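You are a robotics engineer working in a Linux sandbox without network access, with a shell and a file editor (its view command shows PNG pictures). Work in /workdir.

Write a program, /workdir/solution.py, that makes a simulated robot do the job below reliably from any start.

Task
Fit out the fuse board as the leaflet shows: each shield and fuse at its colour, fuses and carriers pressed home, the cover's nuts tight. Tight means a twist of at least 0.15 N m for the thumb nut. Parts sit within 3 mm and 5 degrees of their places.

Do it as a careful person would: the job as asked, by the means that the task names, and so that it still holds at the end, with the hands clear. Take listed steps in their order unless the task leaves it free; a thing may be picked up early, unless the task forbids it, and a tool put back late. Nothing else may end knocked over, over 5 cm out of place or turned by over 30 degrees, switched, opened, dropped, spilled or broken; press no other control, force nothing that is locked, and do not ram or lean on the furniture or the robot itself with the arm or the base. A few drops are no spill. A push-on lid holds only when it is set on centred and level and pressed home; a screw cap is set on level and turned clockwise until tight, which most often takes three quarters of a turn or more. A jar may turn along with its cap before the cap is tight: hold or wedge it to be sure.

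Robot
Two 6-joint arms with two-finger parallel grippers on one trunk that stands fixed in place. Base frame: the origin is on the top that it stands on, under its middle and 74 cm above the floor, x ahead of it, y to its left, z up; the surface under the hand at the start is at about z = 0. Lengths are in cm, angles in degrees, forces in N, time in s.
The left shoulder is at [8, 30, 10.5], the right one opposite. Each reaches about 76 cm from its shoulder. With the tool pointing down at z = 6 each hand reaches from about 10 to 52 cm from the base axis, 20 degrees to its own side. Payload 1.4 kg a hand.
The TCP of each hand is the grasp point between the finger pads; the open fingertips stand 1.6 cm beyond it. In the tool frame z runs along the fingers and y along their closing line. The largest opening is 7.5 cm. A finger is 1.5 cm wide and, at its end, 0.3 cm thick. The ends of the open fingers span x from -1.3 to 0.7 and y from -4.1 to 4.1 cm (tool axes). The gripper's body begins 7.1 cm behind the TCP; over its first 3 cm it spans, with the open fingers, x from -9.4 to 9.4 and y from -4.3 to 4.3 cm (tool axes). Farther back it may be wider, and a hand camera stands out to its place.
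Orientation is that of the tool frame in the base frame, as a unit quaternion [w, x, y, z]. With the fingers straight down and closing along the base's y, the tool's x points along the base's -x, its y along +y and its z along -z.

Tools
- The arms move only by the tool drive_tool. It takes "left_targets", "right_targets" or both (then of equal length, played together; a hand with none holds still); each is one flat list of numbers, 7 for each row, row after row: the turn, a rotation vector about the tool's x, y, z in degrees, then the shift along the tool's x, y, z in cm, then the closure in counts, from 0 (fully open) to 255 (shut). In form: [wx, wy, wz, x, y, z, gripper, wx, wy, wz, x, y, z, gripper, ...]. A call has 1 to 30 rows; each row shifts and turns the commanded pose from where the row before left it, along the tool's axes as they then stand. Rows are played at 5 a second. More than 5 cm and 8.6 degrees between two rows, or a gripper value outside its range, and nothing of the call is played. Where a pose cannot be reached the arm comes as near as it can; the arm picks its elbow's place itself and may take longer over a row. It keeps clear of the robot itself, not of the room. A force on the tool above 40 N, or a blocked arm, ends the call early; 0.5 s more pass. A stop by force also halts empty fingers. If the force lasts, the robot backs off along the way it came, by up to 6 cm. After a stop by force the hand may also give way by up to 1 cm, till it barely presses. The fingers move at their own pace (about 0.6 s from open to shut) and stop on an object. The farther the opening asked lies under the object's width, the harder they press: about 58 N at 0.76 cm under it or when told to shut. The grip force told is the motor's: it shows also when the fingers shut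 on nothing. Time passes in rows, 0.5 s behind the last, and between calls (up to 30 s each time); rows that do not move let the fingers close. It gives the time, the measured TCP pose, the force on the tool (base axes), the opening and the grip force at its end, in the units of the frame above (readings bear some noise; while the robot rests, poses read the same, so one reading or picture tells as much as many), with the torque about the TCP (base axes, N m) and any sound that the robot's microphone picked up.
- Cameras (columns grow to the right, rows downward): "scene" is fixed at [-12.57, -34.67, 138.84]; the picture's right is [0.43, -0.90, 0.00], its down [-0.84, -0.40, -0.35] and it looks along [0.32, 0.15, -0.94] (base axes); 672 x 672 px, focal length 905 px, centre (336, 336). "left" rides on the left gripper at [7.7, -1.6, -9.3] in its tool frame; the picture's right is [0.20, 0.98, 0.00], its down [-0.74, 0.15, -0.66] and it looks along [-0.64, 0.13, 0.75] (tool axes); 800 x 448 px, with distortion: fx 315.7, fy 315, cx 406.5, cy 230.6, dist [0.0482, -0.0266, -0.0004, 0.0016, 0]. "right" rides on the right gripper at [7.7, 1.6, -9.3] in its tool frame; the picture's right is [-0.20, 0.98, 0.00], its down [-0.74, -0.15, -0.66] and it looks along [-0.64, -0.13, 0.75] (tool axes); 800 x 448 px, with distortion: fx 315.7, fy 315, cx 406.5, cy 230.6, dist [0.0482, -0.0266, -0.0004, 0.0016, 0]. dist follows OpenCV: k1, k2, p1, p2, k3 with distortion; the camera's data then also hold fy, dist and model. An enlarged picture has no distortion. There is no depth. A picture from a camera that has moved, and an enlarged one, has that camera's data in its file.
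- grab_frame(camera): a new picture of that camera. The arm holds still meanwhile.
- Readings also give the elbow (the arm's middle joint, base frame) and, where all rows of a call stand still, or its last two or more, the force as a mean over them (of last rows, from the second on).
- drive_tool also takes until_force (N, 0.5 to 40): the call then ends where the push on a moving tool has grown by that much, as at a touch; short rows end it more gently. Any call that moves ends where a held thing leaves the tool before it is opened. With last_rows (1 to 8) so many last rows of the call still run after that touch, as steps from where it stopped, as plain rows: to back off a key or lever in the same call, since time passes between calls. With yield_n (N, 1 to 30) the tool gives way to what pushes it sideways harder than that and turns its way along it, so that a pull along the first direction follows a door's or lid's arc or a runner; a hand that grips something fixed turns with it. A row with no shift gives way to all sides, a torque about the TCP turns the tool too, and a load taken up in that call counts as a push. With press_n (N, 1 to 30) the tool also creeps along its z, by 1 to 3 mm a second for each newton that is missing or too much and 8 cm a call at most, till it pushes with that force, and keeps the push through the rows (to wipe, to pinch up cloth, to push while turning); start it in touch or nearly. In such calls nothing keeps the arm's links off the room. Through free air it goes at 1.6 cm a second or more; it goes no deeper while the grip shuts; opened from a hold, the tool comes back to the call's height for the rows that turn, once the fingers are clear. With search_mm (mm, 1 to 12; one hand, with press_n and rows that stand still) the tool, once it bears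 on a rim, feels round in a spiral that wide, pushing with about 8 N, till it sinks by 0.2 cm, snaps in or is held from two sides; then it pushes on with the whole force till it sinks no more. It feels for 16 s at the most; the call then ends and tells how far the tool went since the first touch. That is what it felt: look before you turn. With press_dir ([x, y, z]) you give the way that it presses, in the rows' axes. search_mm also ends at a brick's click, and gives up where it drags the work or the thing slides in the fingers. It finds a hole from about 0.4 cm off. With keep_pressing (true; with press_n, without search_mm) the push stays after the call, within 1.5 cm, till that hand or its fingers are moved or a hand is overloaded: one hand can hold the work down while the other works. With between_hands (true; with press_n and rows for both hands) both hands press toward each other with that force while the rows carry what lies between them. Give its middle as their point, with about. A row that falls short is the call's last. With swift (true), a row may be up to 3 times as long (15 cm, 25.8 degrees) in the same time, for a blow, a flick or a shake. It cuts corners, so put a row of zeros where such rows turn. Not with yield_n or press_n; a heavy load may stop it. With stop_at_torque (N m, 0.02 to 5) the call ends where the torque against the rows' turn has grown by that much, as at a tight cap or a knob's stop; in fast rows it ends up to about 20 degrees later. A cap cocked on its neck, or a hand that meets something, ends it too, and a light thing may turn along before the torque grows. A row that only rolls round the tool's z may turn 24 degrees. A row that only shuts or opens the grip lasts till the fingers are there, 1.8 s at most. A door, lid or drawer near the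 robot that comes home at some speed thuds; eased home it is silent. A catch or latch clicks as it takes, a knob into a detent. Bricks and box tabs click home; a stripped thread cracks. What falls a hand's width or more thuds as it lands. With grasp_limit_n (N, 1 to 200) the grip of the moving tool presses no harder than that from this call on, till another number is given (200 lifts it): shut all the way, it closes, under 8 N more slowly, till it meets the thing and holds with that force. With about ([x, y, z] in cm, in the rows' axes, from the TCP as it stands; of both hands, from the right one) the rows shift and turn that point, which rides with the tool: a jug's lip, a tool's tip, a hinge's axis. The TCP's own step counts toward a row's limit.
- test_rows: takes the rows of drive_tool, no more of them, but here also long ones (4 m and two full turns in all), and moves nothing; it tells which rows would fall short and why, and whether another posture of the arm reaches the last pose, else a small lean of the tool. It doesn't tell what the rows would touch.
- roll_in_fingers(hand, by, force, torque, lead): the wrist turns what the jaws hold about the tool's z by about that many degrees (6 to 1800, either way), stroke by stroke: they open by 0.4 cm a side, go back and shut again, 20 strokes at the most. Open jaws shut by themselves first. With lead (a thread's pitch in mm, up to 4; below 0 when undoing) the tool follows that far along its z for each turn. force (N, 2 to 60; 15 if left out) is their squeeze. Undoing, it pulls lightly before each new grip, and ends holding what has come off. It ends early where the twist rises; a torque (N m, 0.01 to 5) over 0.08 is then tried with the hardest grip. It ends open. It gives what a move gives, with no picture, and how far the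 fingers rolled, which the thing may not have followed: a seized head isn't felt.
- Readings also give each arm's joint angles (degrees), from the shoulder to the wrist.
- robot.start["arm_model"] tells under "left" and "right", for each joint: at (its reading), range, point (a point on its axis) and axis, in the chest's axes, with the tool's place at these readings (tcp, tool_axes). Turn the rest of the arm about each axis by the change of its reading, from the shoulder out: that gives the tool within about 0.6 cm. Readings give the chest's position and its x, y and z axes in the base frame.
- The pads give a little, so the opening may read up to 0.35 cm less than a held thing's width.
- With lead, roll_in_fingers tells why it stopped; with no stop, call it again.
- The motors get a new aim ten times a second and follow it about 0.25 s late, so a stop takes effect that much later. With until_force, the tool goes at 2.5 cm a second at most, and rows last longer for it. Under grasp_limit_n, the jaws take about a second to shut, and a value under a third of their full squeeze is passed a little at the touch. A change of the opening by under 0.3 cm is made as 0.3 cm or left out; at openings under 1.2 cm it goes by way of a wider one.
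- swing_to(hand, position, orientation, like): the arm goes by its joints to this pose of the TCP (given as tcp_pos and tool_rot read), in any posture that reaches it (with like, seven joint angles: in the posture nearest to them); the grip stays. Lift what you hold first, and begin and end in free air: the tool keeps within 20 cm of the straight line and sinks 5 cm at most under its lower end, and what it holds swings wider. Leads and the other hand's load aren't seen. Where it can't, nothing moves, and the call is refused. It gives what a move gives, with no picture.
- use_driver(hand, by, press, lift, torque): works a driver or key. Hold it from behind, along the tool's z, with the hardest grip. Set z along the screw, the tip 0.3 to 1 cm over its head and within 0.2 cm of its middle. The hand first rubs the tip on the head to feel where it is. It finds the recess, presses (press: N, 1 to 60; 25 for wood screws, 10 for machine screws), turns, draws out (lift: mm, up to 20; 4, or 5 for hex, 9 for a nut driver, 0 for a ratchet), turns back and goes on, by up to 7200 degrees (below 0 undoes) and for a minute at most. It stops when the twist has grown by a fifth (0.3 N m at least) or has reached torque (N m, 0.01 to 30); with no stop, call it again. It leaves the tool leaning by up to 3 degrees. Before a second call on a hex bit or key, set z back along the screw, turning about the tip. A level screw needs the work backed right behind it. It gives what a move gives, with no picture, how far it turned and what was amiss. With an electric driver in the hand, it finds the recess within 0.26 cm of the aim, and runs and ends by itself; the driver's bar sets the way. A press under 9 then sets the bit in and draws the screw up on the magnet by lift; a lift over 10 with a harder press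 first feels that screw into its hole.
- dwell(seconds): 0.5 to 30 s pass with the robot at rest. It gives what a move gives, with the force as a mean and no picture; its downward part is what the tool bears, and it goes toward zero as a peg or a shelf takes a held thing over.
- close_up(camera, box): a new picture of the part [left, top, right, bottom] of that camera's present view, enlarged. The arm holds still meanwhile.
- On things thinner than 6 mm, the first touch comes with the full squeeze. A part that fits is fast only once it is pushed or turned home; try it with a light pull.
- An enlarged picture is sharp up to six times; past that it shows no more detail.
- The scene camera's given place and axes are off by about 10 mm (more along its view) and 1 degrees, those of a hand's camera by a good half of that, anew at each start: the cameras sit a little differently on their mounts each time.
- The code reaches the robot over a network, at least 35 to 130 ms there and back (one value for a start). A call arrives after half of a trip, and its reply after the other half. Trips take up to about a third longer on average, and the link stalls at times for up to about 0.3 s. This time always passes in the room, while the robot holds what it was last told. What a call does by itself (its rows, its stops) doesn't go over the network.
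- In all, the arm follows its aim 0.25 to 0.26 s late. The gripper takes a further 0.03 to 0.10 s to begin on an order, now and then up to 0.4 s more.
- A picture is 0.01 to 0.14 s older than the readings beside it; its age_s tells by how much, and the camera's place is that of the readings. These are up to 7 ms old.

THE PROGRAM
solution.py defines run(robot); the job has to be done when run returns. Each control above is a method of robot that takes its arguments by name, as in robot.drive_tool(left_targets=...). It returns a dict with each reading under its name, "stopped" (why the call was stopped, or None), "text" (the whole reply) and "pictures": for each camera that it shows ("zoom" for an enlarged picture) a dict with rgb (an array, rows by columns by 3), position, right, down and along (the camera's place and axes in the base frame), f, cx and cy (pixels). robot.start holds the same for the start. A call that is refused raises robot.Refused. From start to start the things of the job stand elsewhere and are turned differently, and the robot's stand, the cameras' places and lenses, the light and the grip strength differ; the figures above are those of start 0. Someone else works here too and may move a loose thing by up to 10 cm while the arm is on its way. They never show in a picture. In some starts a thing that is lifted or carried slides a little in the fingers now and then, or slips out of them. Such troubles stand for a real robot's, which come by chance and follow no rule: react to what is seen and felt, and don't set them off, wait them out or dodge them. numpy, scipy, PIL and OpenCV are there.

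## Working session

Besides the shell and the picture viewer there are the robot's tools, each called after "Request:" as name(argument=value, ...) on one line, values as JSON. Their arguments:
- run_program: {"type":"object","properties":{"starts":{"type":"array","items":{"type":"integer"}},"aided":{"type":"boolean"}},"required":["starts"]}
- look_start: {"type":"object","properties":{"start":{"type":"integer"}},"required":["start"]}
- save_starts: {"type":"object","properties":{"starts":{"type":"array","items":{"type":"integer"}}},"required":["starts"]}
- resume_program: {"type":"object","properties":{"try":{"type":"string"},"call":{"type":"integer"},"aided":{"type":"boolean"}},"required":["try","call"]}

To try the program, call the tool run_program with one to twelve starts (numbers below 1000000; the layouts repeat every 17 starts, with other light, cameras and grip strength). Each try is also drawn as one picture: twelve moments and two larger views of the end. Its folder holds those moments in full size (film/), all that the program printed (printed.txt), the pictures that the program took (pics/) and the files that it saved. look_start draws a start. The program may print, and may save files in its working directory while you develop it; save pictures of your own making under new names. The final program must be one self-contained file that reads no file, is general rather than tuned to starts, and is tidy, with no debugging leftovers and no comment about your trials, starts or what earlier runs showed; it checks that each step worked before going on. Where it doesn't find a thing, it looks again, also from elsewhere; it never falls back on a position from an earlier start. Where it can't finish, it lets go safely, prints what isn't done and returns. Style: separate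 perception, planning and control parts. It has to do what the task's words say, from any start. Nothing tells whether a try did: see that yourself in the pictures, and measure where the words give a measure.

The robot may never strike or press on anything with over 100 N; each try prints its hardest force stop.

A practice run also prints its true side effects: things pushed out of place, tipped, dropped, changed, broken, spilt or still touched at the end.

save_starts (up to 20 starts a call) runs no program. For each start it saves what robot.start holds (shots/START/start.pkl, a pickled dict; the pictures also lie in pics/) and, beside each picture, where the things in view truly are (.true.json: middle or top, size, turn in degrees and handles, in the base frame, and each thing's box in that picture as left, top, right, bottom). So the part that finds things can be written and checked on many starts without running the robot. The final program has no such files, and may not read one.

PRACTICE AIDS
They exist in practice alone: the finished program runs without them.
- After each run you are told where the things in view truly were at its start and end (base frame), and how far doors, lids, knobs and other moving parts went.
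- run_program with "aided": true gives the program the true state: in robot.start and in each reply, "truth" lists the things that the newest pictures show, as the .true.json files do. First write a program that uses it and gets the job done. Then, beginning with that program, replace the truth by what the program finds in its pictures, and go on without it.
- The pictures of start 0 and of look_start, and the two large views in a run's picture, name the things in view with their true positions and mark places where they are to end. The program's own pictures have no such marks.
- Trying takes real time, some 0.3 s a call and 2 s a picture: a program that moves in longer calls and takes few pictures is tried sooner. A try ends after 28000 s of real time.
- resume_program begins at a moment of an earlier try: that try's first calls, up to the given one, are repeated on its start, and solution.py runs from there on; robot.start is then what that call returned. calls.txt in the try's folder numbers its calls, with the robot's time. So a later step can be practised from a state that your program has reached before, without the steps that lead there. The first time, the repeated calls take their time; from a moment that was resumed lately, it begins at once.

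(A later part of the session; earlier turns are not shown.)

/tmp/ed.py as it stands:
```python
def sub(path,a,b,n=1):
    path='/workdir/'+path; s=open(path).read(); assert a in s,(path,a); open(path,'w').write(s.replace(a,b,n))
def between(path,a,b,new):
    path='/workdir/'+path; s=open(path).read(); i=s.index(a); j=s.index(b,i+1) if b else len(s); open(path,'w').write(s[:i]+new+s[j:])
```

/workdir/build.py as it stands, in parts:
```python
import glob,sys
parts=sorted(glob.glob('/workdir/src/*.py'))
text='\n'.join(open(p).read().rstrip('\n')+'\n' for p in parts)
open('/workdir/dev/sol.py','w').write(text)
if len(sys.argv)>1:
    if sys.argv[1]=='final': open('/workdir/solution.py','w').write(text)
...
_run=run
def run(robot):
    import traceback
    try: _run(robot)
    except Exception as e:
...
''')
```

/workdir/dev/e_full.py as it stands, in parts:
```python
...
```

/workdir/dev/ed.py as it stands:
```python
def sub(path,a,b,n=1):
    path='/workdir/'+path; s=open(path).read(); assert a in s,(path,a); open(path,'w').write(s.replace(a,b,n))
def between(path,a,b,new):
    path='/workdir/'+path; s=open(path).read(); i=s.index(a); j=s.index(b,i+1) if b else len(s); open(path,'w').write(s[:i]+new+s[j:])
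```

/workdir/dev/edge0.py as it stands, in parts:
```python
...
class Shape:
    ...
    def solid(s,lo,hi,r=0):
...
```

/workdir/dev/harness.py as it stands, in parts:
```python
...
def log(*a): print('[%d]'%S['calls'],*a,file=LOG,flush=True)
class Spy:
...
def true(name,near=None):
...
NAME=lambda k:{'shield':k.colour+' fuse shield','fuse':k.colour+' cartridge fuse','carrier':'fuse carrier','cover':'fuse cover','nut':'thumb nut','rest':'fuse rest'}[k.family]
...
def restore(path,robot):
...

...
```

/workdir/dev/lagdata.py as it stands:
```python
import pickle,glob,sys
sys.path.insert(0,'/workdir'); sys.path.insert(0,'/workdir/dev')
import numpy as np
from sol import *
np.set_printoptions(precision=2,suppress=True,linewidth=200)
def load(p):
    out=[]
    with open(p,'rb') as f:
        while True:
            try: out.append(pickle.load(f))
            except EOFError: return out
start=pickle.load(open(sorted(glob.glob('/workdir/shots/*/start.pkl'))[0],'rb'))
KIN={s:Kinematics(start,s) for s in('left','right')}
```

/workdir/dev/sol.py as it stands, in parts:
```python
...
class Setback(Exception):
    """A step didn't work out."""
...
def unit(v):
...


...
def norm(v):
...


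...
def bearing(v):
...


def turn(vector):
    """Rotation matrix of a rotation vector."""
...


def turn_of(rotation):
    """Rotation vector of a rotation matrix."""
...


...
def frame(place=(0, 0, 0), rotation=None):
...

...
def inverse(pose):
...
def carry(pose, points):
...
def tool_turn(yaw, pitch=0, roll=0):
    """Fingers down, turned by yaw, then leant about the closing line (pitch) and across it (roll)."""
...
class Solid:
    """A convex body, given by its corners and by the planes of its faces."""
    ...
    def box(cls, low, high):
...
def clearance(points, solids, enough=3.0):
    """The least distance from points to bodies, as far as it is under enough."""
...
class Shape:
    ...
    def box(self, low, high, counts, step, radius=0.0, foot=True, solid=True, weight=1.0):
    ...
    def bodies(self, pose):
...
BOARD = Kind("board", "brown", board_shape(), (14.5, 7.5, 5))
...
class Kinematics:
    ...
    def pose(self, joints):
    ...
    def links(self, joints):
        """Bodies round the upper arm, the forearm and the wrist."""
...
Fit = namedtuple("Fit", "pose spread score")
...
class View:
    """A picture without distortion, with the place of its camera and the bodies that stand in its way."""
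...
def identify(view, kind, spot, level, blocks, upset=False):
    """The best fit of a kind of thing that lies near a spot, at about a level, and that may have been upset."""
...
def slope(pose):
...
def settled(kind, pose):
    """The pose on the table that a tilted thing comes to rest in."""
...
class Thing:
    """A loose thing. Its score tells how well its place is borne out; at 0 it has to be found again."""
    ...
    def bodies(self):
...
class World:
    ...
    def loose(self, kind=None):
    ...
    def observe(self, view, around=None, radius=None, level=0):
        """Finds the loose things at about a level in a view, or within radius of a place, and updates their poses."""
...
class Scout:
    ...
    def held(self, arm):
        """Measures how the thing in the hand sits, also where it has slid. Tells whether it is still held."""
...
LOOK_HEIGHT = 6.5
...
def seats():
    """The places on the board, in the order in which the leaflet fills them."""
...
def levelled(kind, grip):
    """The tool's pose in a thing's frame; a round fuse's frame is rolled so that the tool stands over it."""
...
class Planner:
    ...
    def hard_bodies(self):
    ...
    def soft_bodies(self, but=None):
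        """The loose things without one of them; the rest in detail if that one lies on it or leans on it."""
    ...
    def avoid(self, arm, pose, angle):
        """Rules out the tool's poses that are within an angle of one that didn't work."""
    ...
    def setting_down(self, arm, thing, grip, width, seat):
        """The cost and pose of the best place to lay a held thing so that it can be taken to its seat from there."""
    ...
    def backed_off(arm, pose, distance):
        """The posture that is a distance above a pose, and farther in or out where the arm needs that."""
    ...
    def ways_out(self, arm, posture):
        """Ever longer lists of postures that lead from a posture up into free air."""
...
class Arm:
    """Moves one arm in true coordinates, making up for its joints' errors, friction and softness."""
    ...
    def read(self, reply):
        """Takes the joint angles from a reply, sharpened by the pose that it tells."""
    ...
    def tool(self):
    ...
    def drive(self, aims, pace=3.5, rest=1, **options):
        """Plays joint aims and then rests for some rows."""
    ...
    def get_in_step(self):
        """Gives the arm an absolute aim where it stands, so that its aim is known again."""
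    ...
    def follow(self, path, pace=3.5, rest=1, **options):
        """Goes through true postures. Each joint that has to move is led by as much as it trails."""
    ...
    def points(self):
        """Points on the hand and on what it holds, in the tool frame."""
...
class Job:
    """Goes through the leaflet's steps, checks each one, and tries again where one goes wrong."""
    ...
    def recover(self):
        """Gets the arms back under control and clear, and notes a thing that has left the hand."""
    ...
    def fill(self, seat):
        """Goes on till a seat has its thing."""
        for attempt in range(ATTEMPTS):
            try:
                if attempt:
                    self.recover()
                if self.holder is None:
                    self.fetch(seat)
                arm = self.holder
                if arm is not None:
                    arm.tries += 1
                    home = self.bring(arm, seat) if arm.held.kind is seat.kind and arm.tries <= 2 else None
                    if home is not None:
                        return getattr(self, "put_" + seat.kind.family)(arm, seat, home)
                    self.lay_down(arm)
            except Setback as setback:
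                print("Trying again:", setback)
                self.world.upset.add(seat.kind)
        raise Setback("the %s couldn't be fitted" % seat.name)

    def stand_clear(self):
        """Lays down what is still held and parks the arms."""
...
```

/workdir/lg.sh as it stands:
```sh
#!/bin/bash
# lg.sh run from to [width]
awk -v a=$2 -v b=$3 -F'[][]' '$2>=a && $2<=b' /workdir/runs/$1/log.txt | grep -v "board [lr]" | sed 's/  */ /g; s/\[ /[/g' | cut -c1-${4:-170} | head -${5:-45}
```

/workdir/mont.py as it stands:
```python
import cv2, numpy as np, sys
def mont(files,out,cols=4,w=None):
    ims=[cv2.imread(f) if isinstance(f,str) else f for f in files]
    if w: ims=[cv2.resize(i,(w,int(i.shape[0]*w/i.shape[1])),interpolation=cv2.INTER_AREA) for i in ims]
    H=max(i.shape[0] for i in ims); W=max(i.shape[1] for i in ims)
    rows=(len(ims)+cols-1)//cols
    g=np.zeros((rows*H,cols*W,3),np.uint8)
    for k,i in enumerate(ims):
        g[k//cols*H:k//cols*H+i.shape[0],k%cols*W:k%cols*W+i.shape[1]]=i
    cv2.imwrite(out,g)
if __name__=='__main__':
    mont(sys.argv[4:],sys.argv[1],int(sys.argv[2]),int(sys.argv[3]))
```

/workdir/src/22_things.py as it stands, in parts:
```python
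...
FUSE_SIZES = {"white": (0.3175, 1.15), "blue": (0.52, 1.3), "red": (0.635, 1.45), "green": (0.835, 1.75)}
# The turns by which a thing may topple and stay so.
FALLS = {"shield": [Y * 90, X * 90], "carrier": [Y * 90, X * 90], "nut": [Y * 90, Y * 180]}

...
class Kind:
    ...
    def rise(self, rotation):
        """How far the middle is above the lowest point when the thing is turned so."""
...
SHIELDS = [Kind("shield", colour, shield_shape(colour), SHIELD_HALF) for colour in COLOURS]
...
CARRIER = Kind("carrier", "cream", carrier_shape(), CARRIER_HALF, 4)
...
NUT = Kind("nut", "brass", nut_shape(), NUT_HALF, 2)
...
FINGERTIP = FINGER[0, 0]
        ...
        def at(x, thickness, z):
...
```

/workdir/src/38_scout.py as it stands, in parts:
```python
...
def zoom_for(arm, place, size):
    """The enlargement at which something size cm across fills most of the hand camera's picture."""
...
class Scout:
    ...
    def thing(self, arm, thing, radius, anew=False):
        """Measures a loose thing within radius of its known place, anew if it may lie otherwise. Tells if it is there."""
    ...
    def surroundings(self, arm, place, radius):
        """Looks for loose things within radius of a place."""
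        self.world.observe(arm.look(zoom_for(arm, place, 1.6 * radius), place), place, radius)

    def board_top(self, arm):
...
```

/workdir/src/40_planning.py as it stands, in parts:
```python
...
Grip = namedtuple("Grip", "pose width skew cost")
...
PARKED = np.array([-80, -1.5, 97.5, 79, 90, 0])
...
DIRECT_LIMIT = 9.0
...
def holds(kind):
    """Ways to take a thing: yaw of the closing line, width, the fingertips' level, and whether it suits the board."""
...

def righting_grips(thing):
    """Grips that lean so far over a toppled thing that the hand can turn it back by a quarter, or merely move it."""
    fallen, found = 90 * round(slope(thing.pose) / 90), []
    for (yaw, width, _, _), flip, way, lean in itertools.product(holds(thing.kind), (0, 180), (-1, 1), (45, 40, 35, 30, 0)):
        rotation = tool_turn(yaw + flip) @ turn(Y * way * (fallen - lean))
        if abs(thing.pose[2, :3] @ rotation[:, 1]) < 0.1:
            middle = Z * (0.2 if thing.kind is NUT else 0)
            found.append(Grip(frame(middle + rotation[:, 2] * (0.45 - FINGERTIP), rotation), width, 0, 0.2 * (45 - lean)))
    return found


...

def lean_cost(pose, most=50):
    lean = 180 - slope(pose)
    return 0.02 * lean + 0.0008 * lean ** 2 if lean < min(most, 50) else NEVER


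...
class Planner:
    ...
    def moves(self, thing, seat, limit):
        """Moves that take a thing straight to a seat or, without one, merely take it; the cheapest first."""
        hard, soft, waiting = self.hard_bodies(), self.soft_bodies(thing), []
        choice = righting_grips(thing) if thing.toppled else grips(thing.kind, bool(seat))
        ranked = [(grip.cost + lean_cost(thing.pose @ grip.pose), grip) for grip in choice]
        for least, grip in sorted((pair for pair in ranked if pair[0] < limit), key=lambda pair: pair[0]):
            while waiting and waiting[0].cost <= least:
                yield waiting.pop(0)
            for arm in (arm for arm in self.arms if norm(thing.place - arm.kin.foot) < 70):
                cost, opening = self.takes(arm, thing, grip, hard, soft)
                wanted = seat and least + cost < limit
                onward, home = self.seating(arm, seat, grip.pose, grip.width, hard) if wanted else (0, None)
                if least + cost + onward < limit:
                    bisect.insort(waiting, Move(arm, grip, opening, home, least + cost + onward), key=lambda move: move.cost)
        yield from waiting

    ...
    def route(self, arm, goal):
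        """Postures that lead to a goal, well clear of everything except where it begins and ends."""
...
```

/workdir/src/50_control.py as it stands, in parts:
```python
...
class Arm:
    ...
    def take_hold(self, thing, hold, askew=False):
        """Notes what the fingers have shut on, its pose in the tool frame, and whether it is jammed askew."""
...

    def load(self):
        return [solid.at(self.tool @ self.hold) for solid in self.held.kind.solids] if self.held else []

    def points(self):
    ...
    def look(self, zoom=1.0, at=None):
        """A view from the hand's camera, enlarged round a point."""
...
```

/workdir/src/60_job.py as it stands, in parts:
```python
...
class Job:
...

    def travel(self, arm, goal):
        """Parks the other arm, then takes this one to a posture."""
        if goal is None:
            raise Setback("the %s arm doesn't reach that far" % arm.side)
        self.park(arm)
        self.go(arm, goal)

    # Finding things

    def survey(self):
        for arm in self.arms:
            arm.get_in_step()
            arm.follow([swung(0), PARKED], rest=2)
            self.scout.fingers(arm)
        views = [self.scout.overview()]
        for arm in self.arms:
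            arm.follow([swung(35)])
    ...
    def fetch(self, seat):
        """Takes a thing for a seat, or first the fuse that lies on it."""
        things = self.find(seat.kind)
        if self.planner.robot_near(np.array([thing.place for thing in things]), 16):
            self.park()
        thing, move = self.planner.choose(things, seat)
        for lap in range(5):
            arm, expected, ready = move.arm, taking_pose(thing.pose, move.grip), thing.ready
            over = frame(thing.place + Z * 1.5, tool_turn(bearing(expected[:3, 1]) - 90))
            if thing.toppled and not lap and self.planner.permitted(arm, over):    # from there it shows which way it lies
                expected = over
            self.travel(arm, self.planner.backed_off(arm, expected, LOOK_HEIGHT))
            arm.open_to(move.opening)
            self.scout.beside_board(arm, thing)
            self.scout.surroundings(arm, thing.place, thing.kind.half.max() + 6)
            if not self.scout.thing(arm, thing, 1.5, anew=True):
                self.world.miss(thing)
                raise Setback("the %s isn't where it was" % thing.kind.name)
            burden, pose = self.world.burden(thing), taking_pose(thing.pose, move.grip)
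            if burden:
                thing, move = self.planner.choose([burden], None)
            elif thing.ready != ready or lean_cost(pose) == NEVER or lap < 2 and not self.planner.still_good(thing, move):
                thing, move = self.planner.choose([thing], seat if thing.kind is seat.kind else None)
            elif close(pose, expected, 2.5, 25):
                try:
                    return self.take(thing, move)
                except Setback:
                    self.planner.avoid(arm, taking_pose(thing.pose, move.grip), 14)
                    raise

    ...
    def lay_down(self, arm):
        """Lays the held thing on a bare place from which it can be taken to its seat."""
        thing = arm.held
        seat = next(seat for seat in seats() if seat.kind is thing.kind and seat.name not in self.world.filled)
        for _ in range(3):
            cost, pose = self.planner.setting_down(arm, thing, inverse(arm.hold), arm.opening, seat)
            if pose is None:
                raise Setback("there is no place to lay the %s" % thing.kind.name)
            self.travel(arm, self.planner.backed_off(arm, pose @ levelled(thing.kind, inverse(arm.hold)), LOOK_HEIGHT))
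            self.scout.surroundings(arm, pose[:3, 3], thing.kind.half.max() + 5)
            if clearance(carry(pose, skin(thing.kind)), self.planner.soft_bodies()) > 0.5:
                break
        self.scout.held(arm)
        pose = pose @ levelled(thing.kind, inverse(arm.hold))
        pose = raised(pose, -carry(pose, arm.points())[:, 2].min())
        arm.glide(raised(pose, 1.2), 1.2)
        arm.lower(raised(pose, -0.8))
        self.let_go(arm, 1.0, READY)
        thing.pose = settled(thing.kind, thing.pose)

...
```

```bash
cd /workdir && cat > dev/e_drop.py <<'E'
from e_full import *
import e_full
sol.ATTEMPTS=9
rng=np.random.default_rng(int(time.time()*1000)%100000)
D=dict(job=None,armed=False)
P={'shield':.6,'fuse':.6,'carrier':.5,'cover':1,'nut':1}
_f2=Job.fill
def fill2(self,seat):
    D['job']=self; D['armed']=rng.random()<P[seat.kind.family]
    try: _f2(self,seat)
    except Setback as e:
        log('!! FAILED',e,true(NAME(seat.kind)))
        if seat.kind.family=='cover': raise
        self.recover(); self.stand_clear()
Job.fill=fill2
_tr=Arm.traverse
def traverse(self,route):
    if self.held and D['armed']:
        job=D['job']; p0=self.tool[:3,3]; d=rng.uniform(7,22); path=[]; last=self.posture; B=BOARD.shape.bodies(job.world.board)
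        for k,r in enumerate(route):
            for q in np.linspace(last,r,2+int(np.abs(r-last).max()/4))[1:]:
                p=self.kin.pose(q)[:3,3]
                if norm((p-p0)[:2])>d or clearance(np.array([[p[0],p[1],.5]]),B,20)<self.held.kind.half.max()+2: break
                path.append(q)
            else: last=r; continue
            break
        if len(path)>2:
            D['armed']=False; self.get_in_step(); self.follow(path[:-1],2.5,0)
            name=self.held.kind.name
            self.closure=float(np.clip(255*(1-(self.opening+1)/7.5),0,255)); self.follow(path[-1:],2.5,2); self.closure=255; self.drive([],rest=4)
            log('!! DROP',name,self.tool[:3,3]); self.in_step=False
            raise Setback('dropped')
    _tr(self,route)
Arm.traverse=traverse
def run(robot):
    t0=time.time(); sol.run(Spy(robot)); log('real %.0f'%(time.time()-t0))
    L=open('log.txt').read().split('\n'); import builtins
    builtins.print(len([l for l in L if 'DROP' in l]),'drops',[l[:150] for l in L if 'FAILED' in l])
E
python3 build.py e_drop
```

```text
(no output)
```

Request:
run_program(starts=[124,125,126,127], aided=true)

```text
start 124: the program ran to its end; ended at 2335 s after 1808 calls; force stops 0; side effects: none; picture: runs/069_start124/film.png
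truly, at the start (base frame, cm): white fuse shield middle [41.7, 1.1, 0.5], turned -74.0 degrees; blue fuse shield middle [44.9, -11.3, 0.5], turned -84.0 degrees; red fuse shield middle [40.5, 7.7, 0.5], turned -161.0 degrees; green fuse shield middle [36.5, -6.8, 0.5], turned 15.0 degrees; fuse cover middle [36.8, -59.2, 2.6], turned -117.0 degrees; white cartridge fuse middle [26.2, 1.7, 1.3], turned -75.0 degrees; blue cartridge fuse middle [37.4, -12.3, 0.5], turned 134.0 degrees; red cartridge fuse middle [9.5, -10.0, 0.6], turned 16.0 degrees; green cartridge fuse middle [26.0, -6.8, 2.1], turned -90.0 degrees; fuse carrier middle [19.5, -49.5, 1.6], turned -14.0 degrees; fuse carrier middle [12.9, -45.8, 1.6], turned -53.0 degrees; fuse carrier middle [13.1, -61.3, 1.6], turned 148.0 degrees; fuse carrier middle [33.0, -75.3, 1.6], turned -174.0 degrees; thumb nut middle [23.8, 14.2, 0.7], turned -111.0 degrees; thumb nut middle [16.2, 8.0, 0.7], turned -128.0 degrees; fuse board leaflet middle [57.1, -36.5, 13.3], turned -89.0 degrees
truly, at the end (base frame, cm): white fuse shield middle [32.5, -24.9, 4.7], turned 90.0 degrees; red fuse shield middle [32.4, -31.8, 4.7], turned 90.0 degrees; green fuse shield middle [32.5, -35.2, 4.7], turned -90.0 degrees; fuse cover middle [32.5, -30.0, 8.3], turned -90.0 degrees; green cartridge fuse middle [32.5, -35.1, 7.0], turned -90.0 degrees; fuse carrier middle [32.5, -24.9, 6.8], turned -90.0 degrees; fuse carrier middle [32.5, -31.7, 6.8], turned -90.0 degrees; fuse carrier middle [32.5, -28.3, 6.8], turned 90.0 degrees; fuse carrier middle [53.8, -69.6, 1.4], turned -154.0 degrees; thumb nut middle [32.5, -21.7, 9.8], turned 173.0 degrees; thumb nut middle [32.5, -38.3, 9.8], turned 47.0 degrees
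6 drops ["[1214] !! FAILED the green carrier couldn't be fitted [([32.5, -31.7, 6.8], -90.0, 0, [5.2, 8.4]), ([32.5, -28.3, 6.8], 90.0, 0, [5.2, 8.4]), ([53.8, "]

start 125: the program ran to its end; ended at 2598 s after 2110 calls; force stops 0; side effects: none; picture: runs/069_start125/film.png
truly, at the start (base frame, cm): white fuse shield middle [50.1, 15.2, 0.5], turned -68.0 degrees; blue fuse shield middle [44.6, 1.8, 0.5], turned -57.0 degrees; red fuse shield middle [48.4, 21.8, 0.5], turned -75.0 degrees; green fuse shield middle [37.2, 11.3, 0.5], turned -101.0 degrees; fuse cover middle [36.7, -43.3, 2.6], turned 91.0 degrees; white cartridge fuse middle [14.0, -1.4, 0.3], turned -25.0 degrees; blue cartridge fuse middle [21.0, -4.9, 0.5], turned -61.0 degrees; red cartridge fuse middle [31.1, 14.2, 0.6], turned 95.0 degrees; green cartridge fuse middle [30.2, 9.7, 1.4], turned -96.0 degrees; fuse carrier middle [19.4, -11.3, 1.6], turned 149.0 degrees; fuse carrier middle [20.9, -35.2, 1.6], turned 37.0 degrees; fuse carrier middle [12.7, -48.5, 1.6], turned 27.0 degrees; thumb nut middle [29.7, 27.1, 0.7], turned 83.0 degrees; thumb nut middle [17.2, 30.2, 0.7], turned -15.0 degrees; fuse rest middle [26.0, 15.0, 1.2], turned -90.0 degrees; fuse board leaflet middle [59.5, -16.8, 13.3], turned -90.0 degrees
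truly, at the end (base frame, cm): white fuse shield middle [32.5, -4.9, 4.7], turned -90.0 degrees; blue fuse shield middle [32.6, -8.3, 4.7], turned -90.0 degrees; red fuse shield middle [32.5, -11.6, 4.7], turned -90.0 degrees; green fuse shield middle [32.5, -15.0, 4.7], turned -90.0 degrees; fuse cover middle [32.6, -10.1, 8.3], turned 90.0 degrees; fuse carrier middle [32.5, -11.7, 6.8], turned 90.0 degrees; fuse carrier middle [32.5, -8.3, 6.8], turned 90.0 degrees; fuse carrier middle [32.5, -4.9, 6.8], turned 90.0 degrees; fuse carrier middle [32.5, -15.1, 6.8], turned 90.0 degrees; thumb nut middle [32.5, -18.3, 9.8], turned -169.0 degrees; thumb nut middle [32.5, -1.7, 9.8], turned -169.0 degrees; fuse rest middle [26.0, 15.0, 1.2], turned -90.0 degrees
8 drops []

start 126: the program ran to its end; ended at 2213 s after 1701 calls; force stops 0; side effects: none; picture: runs/069_start126/film.png
truly, at the start (base frame, cm): white fuse shield middle [29.6, -10.3, 0.5], turned -88.0 degrees; blue fuse shield middle [35.6, -12.9, 0.5], turned -174.0 degrees; red fuse shield middle [50.3, 4.7, 0.5], turned -128.0 degrees; green fuse shield middle [39.2, -5.3, 0.5], turned -109.0 degrees; fuse cover middle [35.5, -61.5, 2.6], turned -102.0 degrees; white cartridge fuse middle [6.7, -8.3, 0.3], turned 19.0 degrees; blue cartridge fuse middle [17.7, -12.8, 0.5], turned 22.0 degrees; red cartridge fuse middle [20.0, 7.4, 0.6], turned 9.0 degrees; green cartridge fuse middle [17.3, -8.3, 0.8], turned 16.0 degrees; fuse carrier middle [12.4, -46.0, 1.6], turned 5.0 degrees; fuse carrier middle [4.2, -53.3, 1.6], turned 67.0 degrees; fuse carrier middle [16.5, -53.2, 1.6], turned -53.0 degrees; fuse carrier middle [17.9, -61.5, 1.6], turned 36.0 degrees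; thumb nut middle [24.5, -2.8, 0.7], turned 148.0 degrees; thumb nut middle [27.6, 2.8, 0.7], turned -81.0 degrees; fuse board leaflet middle [58.7, -28.0, 13.3], turned -106.0 degrees
truly, at the end (base frame, cm): blue fuse shield middle [32.5, -28.3, 4.7], turned 90.0 degrees; red fuse shield middle [32.5, -31.7, 4.7], turned 90.0 degrees; green fuse shield middle [32.5, -35.1, 4.7], turned 90.0 degrees; fuse cover middle [32.6, -29.9, 8.3], turned -90.0 degrees; fuse carrier middle [32.5, -31.7, 6.8], turned -90.0 degrees; fuse carrier middle [32.5, -24.9, 6.8], turned 90.0 degrees; fuse carrier middle [32.5, -35.1, 6.8], turned -90.0 degrees; fuse carrier middle [32.5, -28.3, 6.8], turned 90.0 degrees; thumb nut middle [32.5, -21.7, 9.8], turned -104.0 degrees; thumb nut middle [32.5, -38.3, 9.8], turned -118.0 degrees; fuse rest middle [13.4, -11.9, 1.2], turned -74.0 degrees
8 drops []

start 127: the program ran to its end; ended at 3341 s after 2956 calls; force stops 0; side effects: fuse carrier is still touched; picture: runs/069_start127/film.png
truly, at the start (base frame, cm): white fuse shield middle [37.3, 28.9, 0.5], turned -93.0 degrees; blue fuse shield middle [34.8, 17.7, 0.5], turned -4.0 degrees; red fuse shield middle [48.9, 38.5, 0.5], turned 80.0 degrees; green fuse shield middle [44.0, 24.8, 0.5], turned -176.0 degrees; fuse cover middle [30.5, -33.4, 2.6], turned -88.0 degrees; white cartridge fuse middle [18.2, 32.3, 0.3], turned -171.0 degrees; blue cartridge fuse middle [16.4, 13.0, 1.1], turned -45.0 degrees; red cartridge fuse middle [24.0, 28.3, 1.2], turned -30.0 degrees; green cartridge fuse middle [32.3, 23.5, 0.8], turned -107.0 degrees; fuse carrier middle [18.9, -11.2, 1.6], turned -116.0 degrees; fuse carrier middle [21.2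, -18.1, 1.6], turned 180.0 degrees; fuse carrier middle [22.1, -36.4, 1.6], turned -126.0 degrees; fuse carrier middle [14.5, -45.6, 1.6], turned -7.0 degrees; thumb nut middle [33.6, 51.0, 0.7], turned 85.0 degrees; thumb nut middle [14.0, 35.6, 0.7], turned 23.0 degrees; fuse rest middle [21.8, 19.7, 1.2], turned -117.0 degrees
truly, at the end (base frame, cm): white fuse shield middle [44.7, 16.4, 1.4], turned 173.0 degrees; blue fuse shield middle [32.6, 1.6, 4.7], turned -90.0 degrees; red fuse shield middle [32.4, -1.7, 4.7], turned -90.0 degrees; green fuse shield middle [32.5, -5.1, 4.7], turned 90.0 degrees; fuse cover middle [30.5, -33.4, 2.6], turned -88.0 degrees; green cartridge fuse middle [32.5, -5.1, 7.0], turned -90.0 degrees; fuse carrier middle [32.5, 5.1, 5.8], turned -90.0 degrees; fuse carrier middle [32.5, -1.7, 6.8], turned -90.0 degrees; fuse carrier middle [32.5, 1.7, 6.8], turned 90.0 degrees; fuse carrier middle [17.4, -8.4, 24.5], turned -159.0 degrees; thumb nut middle [33.6, 51.0, 0.7], turned 85.0 degrees; thumb nut middle [14.0, 35.6, 0.7], turned 23.0 degrees; fuse rest middle [21.8, 19.7, 1.2], turned -117.0 degrees; fuse board leaflet middle [57.4, -3.7, 13.3], turned -82.0 degrees
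5 drops ["[255] !! FAILED the white shield couldn't be fitted [([44.7, 16.4, 1.4], 173.0, 51, [0.0, 2.9])]", "[2693] !! FAILED the white carrier couldn't be fitted [([32.5, 5.1, 5.8], -90.0, 0, [4.2, 7.5]), ([21.2, -18.1, 1.6], 180.0, 0, [0.0, 3.3]), ([32.6, 5", "[2945] !! FAILED the green carrier couldn't be fitted [([32.5, 5.1, 5.8], -90.0, 0, [4.2, 7.5]), ([32.5, -1.7, 6.8], -90.0, 0, [5.2, 8.4]), ([32.5, 1.", "[2955] !! FAILED the cover couldn't be fitted [([30.5, -33.4, 2.6], -88.0, 0, [0.0, 5.2])]"]
```

```bash
cd /workdir; grep -h '!!' runs/069*/log.txt | grep -v "dropped$" | cut -c1-150 | sed 's/Trying again: //'
```

```text
[134] !! DROP blue shield [ 44.59 -12.59   7.1 ]
[502] !! DROP blue fuse [ 33.82 -14.05  15.17]
[617] !! DROP red fuse [17.43 -9.75  9.89]
[1046] !! DROP carrier [ 39.86 -57.36  13.42]
[1054] !! no hand can take the carrier
[1066] !! no hand can take the carrier
[1080] !! no hand can take the carrier
[1096] !! no hand can take the carrier
[1142] !! no hand can take the carrier
[1187] !! the carrier can't be found
[1200] !! no hand can take the carrier
[1214] !! no hand can take the carrier
[1214] !! FAILED the green carrier couldn't be fitted [([32.5, -31.7, 6.8], -90.0, 0, [5.2, 8.4]), ([32.5, -28.3, 6.8], 90.0, 0, [5.2, 8.4]), ([53.8, 
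[1300] !! DROP nut [27.64 -1.03 10.74]
[1510] !! DROP nut [17.54 -0.3   8.47]
[1518] !! no hand can take the nut
[1808] !! Not done: green carrier
[76] !! DROP white shield [45.6   6.89  8.65]
[264] !! DROP green shield [38.75  7.16  6.14]
[357] !! DROP white fuse [21.62 -2.94  8.39]
[616] !! the blue fuse won't start in its clips
[949] !! DROP carrier [ 26.49 -31.85  10.16]
[1235] !! DROP carrier [ 26.39 -41.76  11.92]
[1406] !! DROP cover [ 37.46 -39.39  12.17]
[1499] !! DROP nut [29.75 16.78  9.51]
[1768] !! the fingers didn't get hold of the nut
[1812] !! DROP nut [27.1   7.74 10.01]
[1908] !! no clear way for the left arm
[2110] !! The fuse board is fitted out.
[74] !! DROP white shield [ 29.73 -13.01   7.2 ]
[212] !! DROP red shield [49.9  -7.16  8.6 ]
[372] !! DROP white fuse [17.56  0.51  8.18]
[494] !! DROP blue fuse [ 21.5  -14.12   7.71]
[614] !! DROP red fuse [26.53  9.27  8.49]
[727] !! DROP green fuse [ 22.   -10.75  10.  ]
[1204] !! DROP nut [30.68 -6.05  9.04]
[1412] !! DROP nut [ 35.69 -13.93  10.58]
[1701] !! The fuse board is fitted out.
[63] !! the white shield has gone
[88] !! DROP white shield [36.25 16.88 13.74]
[101] !! the white shield isn't where it was
[126] !! no hand can take the white shield
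[144] !! no hand can take the white shield
[162] !! no hand can take the white shield
[174] !! no hand can take the white shield
[186] !! the white shield isn't where it was
[255] !! the white shield can't be found
[255] !! FAILED the white shield couldn't be fitted [([44.7, 16.4, 1.4], 173.0, 51, [0.0, 2.9])]
[367] !! DROP red shield [46.83 23.56 12.9 ]
[575] !! DROP white fuse [34.11 30.45  7.95]
[752] !! DROP blue fuse [20.13  0.35  8.53]
[1200] !! the white carrier isn't home
[1465] !! the carrier won't go on
[1693] !! the carrier won't go on
[1976] !! the carrier won't go on
[2205] !! the carrier won't go on
[2464] !! the carrier won't go on
[2693] !! the carrier won't go on
[2693] !! FAILED the white carrier couldn't be fitted [([32.5, 5.1, 5.8], -90.0, 0, [4.2, 7.5]), ([21.2, -18.1, 1.6], 180.0, 0, [0.0, 3.3]), ([32.6, 5
[2868] !! DROP carrier [ 25.14 -42.88  11.24]
[2932] !! no clear way for the right arm
[2934] !! no clear way for the right arm
[2936] !! no clear way for the right arm
[2938] !! no clear way for the right arm
[2940] !! no clear way for the right arm
[2942] !! no clear way for the right arm
[2944] !! no clear way for the right arm
[2945] !! no clear way for the right arm
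[2945] !! FAILED the green carrier couldn't be fitted [([32.5, 5.1, 5.8], -90.0, 0, [4.2, 7.5]), ([32.5, -1.7, 6.8], -90.0, 0, [5.2, 8.4]), ([32.5, 1.
[2946] !! Not parked: no clear way for the right arm
[2947] !! no clear way for the right arm
[2948] !! no clear way for the right arm
[2949] !! no clear way for the right arm
[2950] !! no clear way for the right arm
[2951] !! no clear way for the right arm
[2952] !! no clear way for the right arm
[2953] !! no clear way for the right arm
[2954] !! no clear way for the right arm
[2955] !! no clear way for the right arm
[2955] !! FAILED the cover couldn't be fitted [([30.5, -33.4, 2.6], -88.0, 0, [0.0, 5.2])]
[2955] !! Stopped: the cover couldn't be fitted
[2956] !! Not parked: no clear way for the right arm
[2956] !! Not done: white shield, white carrier, green carrier, cover, left nut, right nut
```

```bash
cd /workdir && ./lg.sh 069_start127 88 190 190 50 | grep -v "observe 0.[0-9]s $"; ./lg.sh 069_start127 2868 2934 190 50 | grep -v "observe 0.[0-9]s $";  ./lg.sh 069_start125 1880 1915 190 50 | grep -v "observe 0.[0-9]s $"
```

```text
[88] !! DROP white shield [36.25 16.88 13.74]
[88] !! Trying again: dropped
[93] observe 0.6s white shield [45.1, 16.2, 0.5] 0.66
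[95] observe 2.0s 
[96] choose white shield [45.05 16.23 0.5 ] left cost 3.5 open 7.5 skew -20 lean 30 relay
[101] thing l 0.54 [44.76 16.03 0.49] slope 3.4 yaw 170.6 white shield -> [45.05 16.23 0.5 ] 0 173 0.66
[101] !! Trying again: the white shield isn't where it was
[108] observe 2.5s 
[108] observe 2.3s 
[108] observe 2.4s 
[109] observe 2.4s 
[109] observe 3.3s 
[109] observe 3.0s 
[113] observe 2.7s 
[113] observe 3.1s 
[113] observe 2.5s 
[114] observe 3.3s white fuse [28.3, -4.8, 4.2] 0.90
[114] observe 3.2s 
[114] observe 2.6s 
[126] observe 9.9s white shield [1.8, 23.2, 1.5] 0.76
[126] !! Trying again: no hand can take the white shield
[140] observe 5.1s white shield [1.8, 23.3, 1.5] 0.76; white fuse [18.0, 32.1, 0.3] 0.87
[144] !! Trying again: no hand can take the white shield
[158] observe 6.8s white shield [1.8, 23.2, 1.5] 0.76
[162] !! Trying again: no hand can take the white shield
[165] observe 2.6s 
[166] observe 3.4s red shield [47.6, 38.2, 0.5] 0.97
[167] observe 0.2s nut [34.1, 50.5, -0.6] 0.94
[168] observe 1.5s 
[171] observe 4.5s 
[172] observe 1.9s white shield [48.4, -0.3, 0.5] 0.76
[173] observe 3.5s 
[174] observe 2.5s 
[174] !! Trying again: no hand can take the white shield
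[179] observe 2.0s 
[180] observe 0.9s white shield [45.5, 16.4, 0.5] 0.71
[180] choose white shield [45.5 16.38 0.5 ] left cost 3.9 open 4.5 skew 0 lean 5 relay
[186] thing l 0.67 [47.17 14.9 2.66] slope 90.1 yaw 34.4 white shield -> [45.5 16.38 0.5 ] 0 174 0.71
[186] !! Trying again: the white shield isn't where it was
[190] observe 2.0s 
[2868] !! DROP carrier [25.14 -42.88 11.24]
[2868] !! Trying again: dropped
[2876] observe 1.4s 
[2876] observe 1.7s 
[2876] observe 2.1s 
[2877] observe 2.0s 
[2877] observe 2.2s 
[2881] observe 1.3s 
[2882] observe 1.5s 
[2882] observe 1.6s 
[2894] observe 6.0s carrier [24.0, -47.8, 1.4] 0.92
[2895] choose carrier [24.01 -47.84 1.36] right cost 3.1 open 6.2 skew 0 lean 40 relay
[2899] observe 1.4s 
[2900] thing r 0.97 [23.49 -47.65 1.34] slope 88.7 yaw 14.4 carrier -> [23.49 -47.64 1.36] 90 127 0.97
[2906] thing r 0.95 [23.31 -47.29 0.86] slope 88.6 yaw 6.8 carrier -> [22.87 -46.9 1.36] 90 0 0.95
[2910] thing r 0.87 [23.37 -47.28 0.87] slope 87.3 yaw -11.0 carrier -> [22.58 -46.53 1.36] 90 153 0.87
[2913] thing r 0.95 [23.39 -47.3 0.87] slope 87.3 yaw -12.7 carrier -> [22.58 -46.53 1.36] 90 10 0.95
[2919] shut z 2.28 F [-0.5 0.28 0.01] w 4.62
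[2931] observe 1.4s carrier [19.0, -8.5, 3.2] 0.73
[2932] !! Trying again: no clear way for the right arm
[2934] !! Trying again: no clear way for the right arm
[1880] thing l 0.82 [19.63 0.32 1.18] slope 90.7 yaw 34.3 nut -> [19.48 0.17 1.05] 90 40 0.82
[1883] thing l 0.81 [19.62 0.35 1.13] slope 90.2 yaw 48.6 nut -> [19.53 0.26 1.05] 90 -140 0.81
[1886] thing l 0.82 [19.58 0.31 1.16] slope 90.1 yaw 48.2 nut -> [19.45 0.19 1.05] 90 -140 0.82
[1888] thing l 0.83 [19.61 0.34 1.19] slope 90.6 yaw 39.4 nut -> [19.45 0.18 1.05] 90 40 0.83
[1893] shut z 2.06 F [-0.44 0.45 0.2 ] w 2.06
[1905] lower 1.27 z 2.60 F [-0.4 -1.3 5.3] w 2.06
[1908] !! Trying again: no clear way for the left arm
[1914] choose nut [19.99 -0.04 0.7 ] right cost 0.3 open 3.7 skew 0 lean 0 direct
```

```bash
cd /workdir && python3 mont.py v/a.png 3 600 $(ls runs/069_start127/dbg/* | grep -E "/(0100|0101|0185|0186|2931|2913)_")
```

```text
(no output)
```

View /workdir/v/a.png

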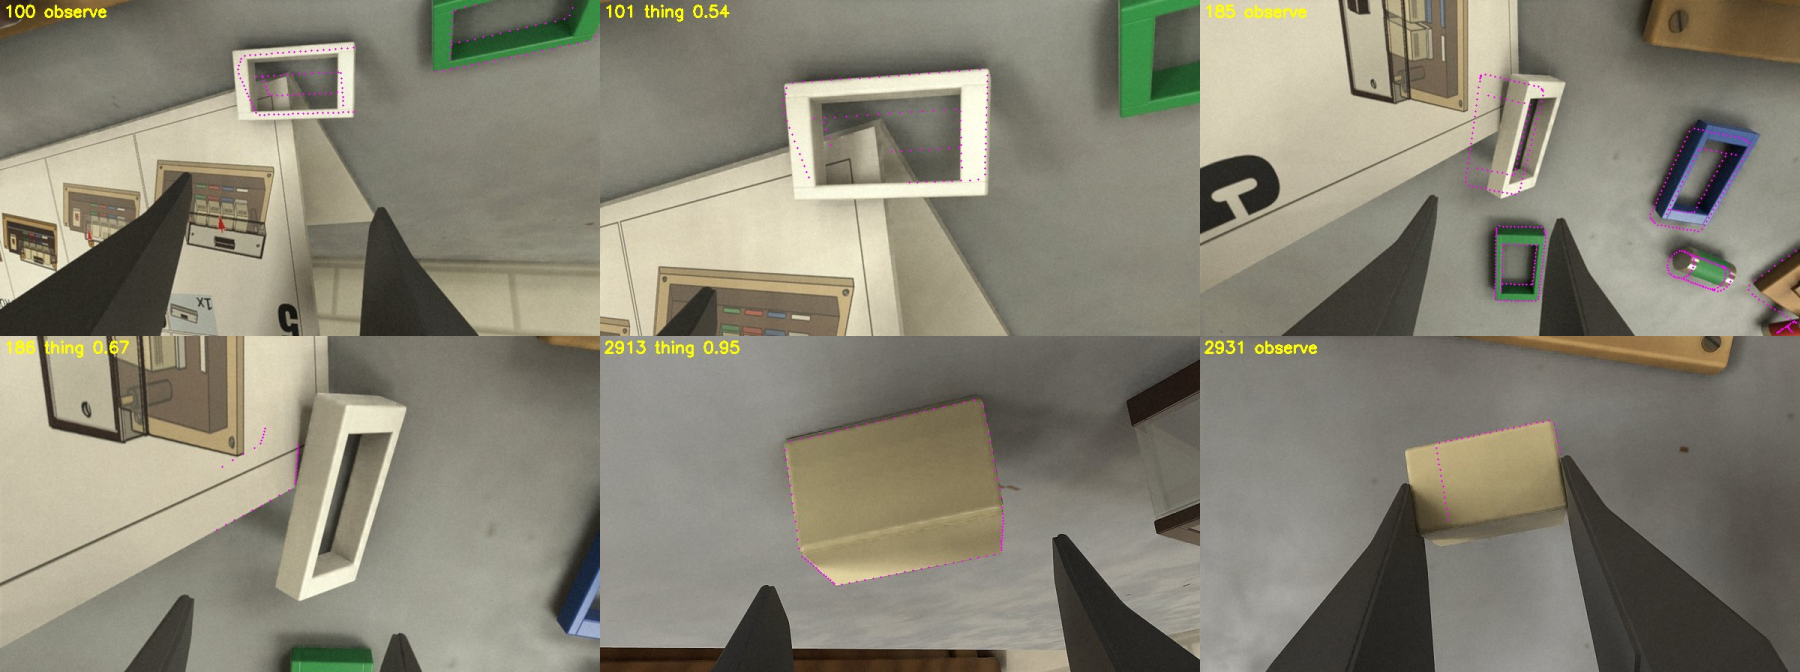

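```bash
cd /workdir && python3 - <<'E'
import sys; sys.path.insert(0,'/workdir/dev')
from ed import *
sub('src/22_things.py','FALLS = {"shield": [Y * 90, X * 90], "carrier": [Y * 90, X * 90], "nut": [Y * 90, Y * 180]}','FALLS = {"shield": [Y * 90, X * 90, Y * 45, X * 25], "carrier": [Y * 90, X * 90], "nut": [Y * 90, Y * 180]}')
sub('src/22_things.py','# The turns by which a thing may topple and stay so.','# The turns by which a thing that was dropped may topple or lean.')
sub('src/38_scout.py','''        self.world.observe(arm.look(zoom_for(arm, place, 1.6 * radius), place), place, radius)
''','''        view = arm.look(zoom_for(arm, place, 1.6 * radius), place)
        view.blocks += arm.load(margin=0.8)
        self.world.observe(view, place, radius)
''')
sub('src/50_control.py','''    def load(self):
        return [solid.at(self.tool @ self.hold) for solid in self.held.kind.solids] if self.held else []
''','''    def load(self, margin=0.0):
        """The bodies of what the hand holds, or a box with a margin round it."""
        if not self.held:
            return []
        kind = self.held.kind
        solids = [Solid.box(-kind.half - margin, kind.half + margin)] if margin else kind.solids
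        return [solid.at(self.tool @ self.hold) for solid in solids]
''')
between('src/40_planning.py','def righting_grips(thing):','def lean_cost','''def toppled_grips(thing):
    """Grips that lean so far over a toppled thing that the hand can turn it back by a quarter, or merely move it."""
    kind, rotation, found = thing.kind, thing.pose[:3, :3], []
    closings = {yaw: (turn(Z * yaw) @ Y, width) for yaw, width, _, _ in holds(kind)}
    for closing, width in [*closings.values(), (Z, 2 * kind.height)]:
        if abs(rotation[2] @ closing) < 0.1:
            for flip, pitch in itertools.product((-90, 90), range(-45, 46, 5)):
                tool = rotation.T @ tool_turn(bearing(rotation @ closing) + flip, pitch)
                gain = slope(thing.pose) - (180 - slope(tool))
                place = Z * (0.2 if kind is NUT else 0) + tool[:, 2] * (0.45 - FINGERTIP)
                found.append(Grip(frame(place, tool), width, 0, 0.2 * (45 - gain) if gain > 29 else DIRECT_LIMIT))
    return found


def stances(thing, grip):
    """Poses on the table in which a held thing may be let go, the most nearly upright first."""
    if thing.toppled:
        axis, still = unit(np.cross(Z, grip[:3, 2])), 90 * round(slope(thing.pose) / 90) - 90
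        rotations = [turn(axis * (still + angle)) for angle in (0, 5, 10, 15, 20, 25)] + [thing.pose[:3, :3]]
    else:
        rotations = [turn(turn_of(thing.tilt) * share) for share in (0, 0.25, 0.5, 1)]
    return [frame(Z * thing.kind.rise(rotation), rotation) for rotation in rotations]


''')
sub('src/40_planning.py','righting_grips(thing) if','toppled_grips(thing) if')
E
python3 build.py; python3 lint.py; sed -n '/^def unit/,/^$/p' src/*.py; cat > dev/t1.py <<'E'
from lagdata import *
import cv2,os
os.chdir('/tmp'); import harness
for name,call,side,kname,views,b,blocks,tool,op in load('/workdir/runs/069_start127/fits.pkl'):
    if name=='thing' and call in(101,186):
        v=views[0]; view=View(cv2.imdecode(v[0],-1),*v[1:]); f=identify(view,SHIELDS[0],np.array([45.05,16.23,.5]),0,blocks,True); print(call,f.score,f.pose[:3,3],slope(f.pose))
class R: start=None; Refused=Exception
job=harness.restore('/workdir/runs/069_start127/cp_redcarrier.pkl',R())
L=[l for l in load('/workdir/runs/069_start127/lag.pkl') if 2915<l[0]<2940]
for l in L: print(l[0],l[1],l[5],l[8][:3])
arm=job.arms[1]; arm.joints=L[-1][5]; print(arm.tool, job.arms[0].posture)
t=job.world.loose(CARRIER)[0]; arm.opening=4.6; arm.take_hold(t,frame((0,0,1.2)))
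try: print(job.planner.route(arm,PARKED))
except Exception as e: print(e)
E
cd dev; python3 t1.py
```

```text
def unit(v):
    v = np.asarray(v, float)
    return v / np.maximum(np.linalg.norm(v, axis=-1, keepdims=True), 1e-9)

101 0.8699999999999999 [44.26 16.22  1.27] 50.057525777524056
186 0.9245535714285714 [44.46 15.88  1.58] 50.82500722352796
2916 right [-48.79 -34.08 157.97  16.1   83.61  -7.8 ] ['glide', 'glide', 'settle']
2917 right [-48.12 -34.23 157.89  16.01  83.82  -7.78] ['glide', 'glide', 'settle']
2918 right [-48.58 -34.22 157.88  16.19  83.3   -7.8 ] ['glide', 'glide', 'settle']
2920 right [-48.78 -36.38 153.63  22.8   83.99  -7.72] ['glide', 'glide', 'take']
2925 right [-49.05 -38.13 148.23  29.61  83.92  -7.66] ['traverse', 'traverse', 'go']
2926 right [-48.18 -38.83 140.76  37.88  84.39  -7.62] ['traverse', 'traverse', 'go']
2927 right [-48.58 -36.97 128.89  48.65  84.02  -7.59] ['traverse', 'traverse', 'go']
2929 right [  96.86  -25.4   141.92   53.42  129.   -106.3 ] ['traverse', 'traverse', 'go']
2930 right [  97.    -23.01  146.74   45.95  129.11 -106.08] ['traverse', 'traverse', 'go']
2933 right [  97.2   -25.93  141.19   53.81  129.1  -106.09] ['glide', 'glide', 'rise']
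2935 right [  97.52  -27.31  134.91   61.34  129.27 -105.24] ['glide', 'glide', 'rise']
2937 right [  97.52  -27.59  128.32   68.4   129.29 -105.4 ] ['glide', 'glide', 'rise']
2939 right [  97.52  -26.91  121.28   75.03  129.24 -105.52] ['glide', 'glide', 'rise']
[[ 0.72  0.34  0.6  17.14]
 [ 0.26 -0.94  0.22 -9.17]
 [ 0.64 -0.01 -0.77 20.79]
 [ 0.    0.    0.    1.  ]] [-79.89  -2.39  97.99  78.86  90.09  -0.12]
[array([-80. ,  -1.5,  97.5,  79. ,  90. ,   0. ])]
```

```bash
cd /workdir && python3 - <<'E'
import sys; sys.path.insert(0,'/workdir/dev')
from ed import *
sub('src/60_job.py','''    # Finding things
''','''    def hover(self, arm, pose):
        """Takes an arm to where it looks down on a pose of the tool; if that fails, the pose isn't chosen again."""
        try:
            self.travel(arm, self.planner.backed_off(arm, pose, LOOK_HEIGHT))
        except Setback:
            self.planner.avoid(arm, pose, 14)
            raise

    # Finding things
''')
sub('src/60_job.py','            self.travel(arm, self.planner.backed_off(arm, expected, LOOK_HEIGHT))\n','            self.hover(arm, expected)\n')
sub('src/60_job.py','            self.travel(arm, self.planner.backed_off(arm, pose @ levelled(thing.kind, inverse(arm.hold)), LOOK_HEIGHT))\n','            self.hover(arm, pose @ levelled(thing.kind, inverse(arm.hold)))\n')
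E
python3 build.py; cat > dev/t1.py <<'E'
from lagdata import *
import cv2,os
os.chdir('/tmp'); import harness
class R: start=None; Refused=Exception
job=harness.restore('/workdir/runs/069_start127/cp_redcarrier.pkl',R())
L=[l for l in load('/workdir/runs/069_start127/lag.pkl') if 2915<l[0]<2940]
Arm.may_go=lambda s,p:True
arm=job.arms[1]; arm.joints=L[2][5]; 
print([(t.kind.name,t.place,t.score) for t in job.world.loose()])
t=job.world.loose(CARRIER)[0]; arm.opening=4.6
F=[f for f in load('/workdir/runs/069_start127/fits.pkl') if f[1]==2913][0]; t.pose=settled(CARRIER,F[5].pose); t.pose[:2,3]=22.58,-46.53
arm.take_hold(t,inverse(arm.tool)@t.pose); print(inverse(arm.hold))
arm.joints=L[-1][5]
for ph in (0,1):
    if ph: job.world.things.append(Thing(CARRIER,Fit(frame((19,-8.5,3.2)),None,.73)))
    c,pose=job.planner.setting_down(arm,t,inverse(arm.hold),4.6,seats()[11]); tool=pose@inverse(arm.hold); print(c,tool)
    g=job.planner.backed_off(arm,tool,LOOK_HEIGHT); print(g)
    for w in job.planner.ways_out(arm,g): 
        P=carry(arm.kin.pose(w[-1]),arm.points()); print(w[-1],P[:,2].min(),clearance(P,job.planner.hard_bodies()),clearance(P,job.planner.soft_bodies()),clearance(P,job.arms[0].kin.links(PARKED)))
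    try: print(job.planner.route(arm,g))
    except Exception as e: print(e)
E
cd dev; python3 t1.py
```

```text
[('rest', array([21.85, 19.22,  1.15]), np.float64(0.9361702127659575)), ('cover', array([ 29.74, -33.98,   2.6 ]), np.float64(0.9212765957446809)), ('carrier', array([32.57,  4.86,  5.83]), 0), ('white shield', array([43.95, 17.02,  0.5 ]), np.float64(0.6666666666666666)), ('nut', array([13.8 , 35.42,  0.7 ]), np.float64(0.905982905982906)), ('nut', array([33.12, 50.66,  0.7 ]), np.float64(0.8974358974358975)), ('carrier', array([ 14.21, -45.44,   1.59]), np.float64(0.968421052631579))]
[[-0.65  0.   -0.76  1.01]
 [ 0.    1.    0.    0.02]
 [ 0.76 -0.   -0.65  0.72]
 [ 0.    0.    0.    1.  ]]
1.4413986113447135 [[ -0.13   0.99  -0.11  18.17]
 [  0.76   0.17   0.63 -10.29]
 [  0.64  -0.    -0.77   2.68]
 [  0.     0.     0.     1.  ]]
[ 22.13 -25.98 147.67  48.32  51.43 105.8 ]
[ 22.13 -25.98 147.67  48.32  51.43 105.8 ] 6.500000023313362 3.0 3.0 3.0
[ 22.13 -27.8  142.73  55.08  51.43 105.8 ] 8.99981674165048 3.0 3.0 3.0
[ 22.13 -28.91 135.27  63.65  51.43 105.8 ] 12.499649530554837 3.0 3.0 3.0
[ 22.13 -28.3  123.57  74.74  51.43 105.8 ] 17.49991968429039 3.0 3.0 3.0
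[ 22.13  -7.6   89.4   78.1   90.   105.8 ] 20.06980033570442 3.0 3.0 3.0
[array([ 22.13, -28.91, 135.27,  63.65,  51.43, 105.8 ]), array([ 22.13, -27.8 , 142.73,  55.08,  51.43, 105.8 ]), array([ 22.13, -25.98, 147.67,  48.32,  51.43, 105.8 ])]
1.6306554969946694 [[ -0.13   0.99  -0.11  38.17]
 [  0.76   0.17   0.63 -26.29]
 [  0.64  -0.    -0.77   2.68]
 [  0.     0.     0.     1.  ]]
[-16.27  28.24  93.13  78.68  55.04  57.54]
[-16.27  28.24  93.13  78.68  55.04  57.54] 6.499999483935059 3.0 3.0 3.0
[-16.26  26.79  89.42  83.83  55.04  57.54] 8.99812472320211 3.0 3.0 3.0
[-17.63  18.68  92.19  80.12  50.79  54.29] 12.054277630000126 3.0 3.0 3.0
[-18.87  12.61  89.18  81.65  46.79  51.97] 16.78544666883658 3.0 3.0 3.0
[-16.27  -7.6   89.4   78.1   90.    57.54] 19.0042216601029 3.0 3.0 3.0
[array([-16.26,  26.79,  89.42,  83.83,  55.04,  57.54]), array([-16.27,  28.24,  93.13,  78.68,  55.04,  57.54])]
```

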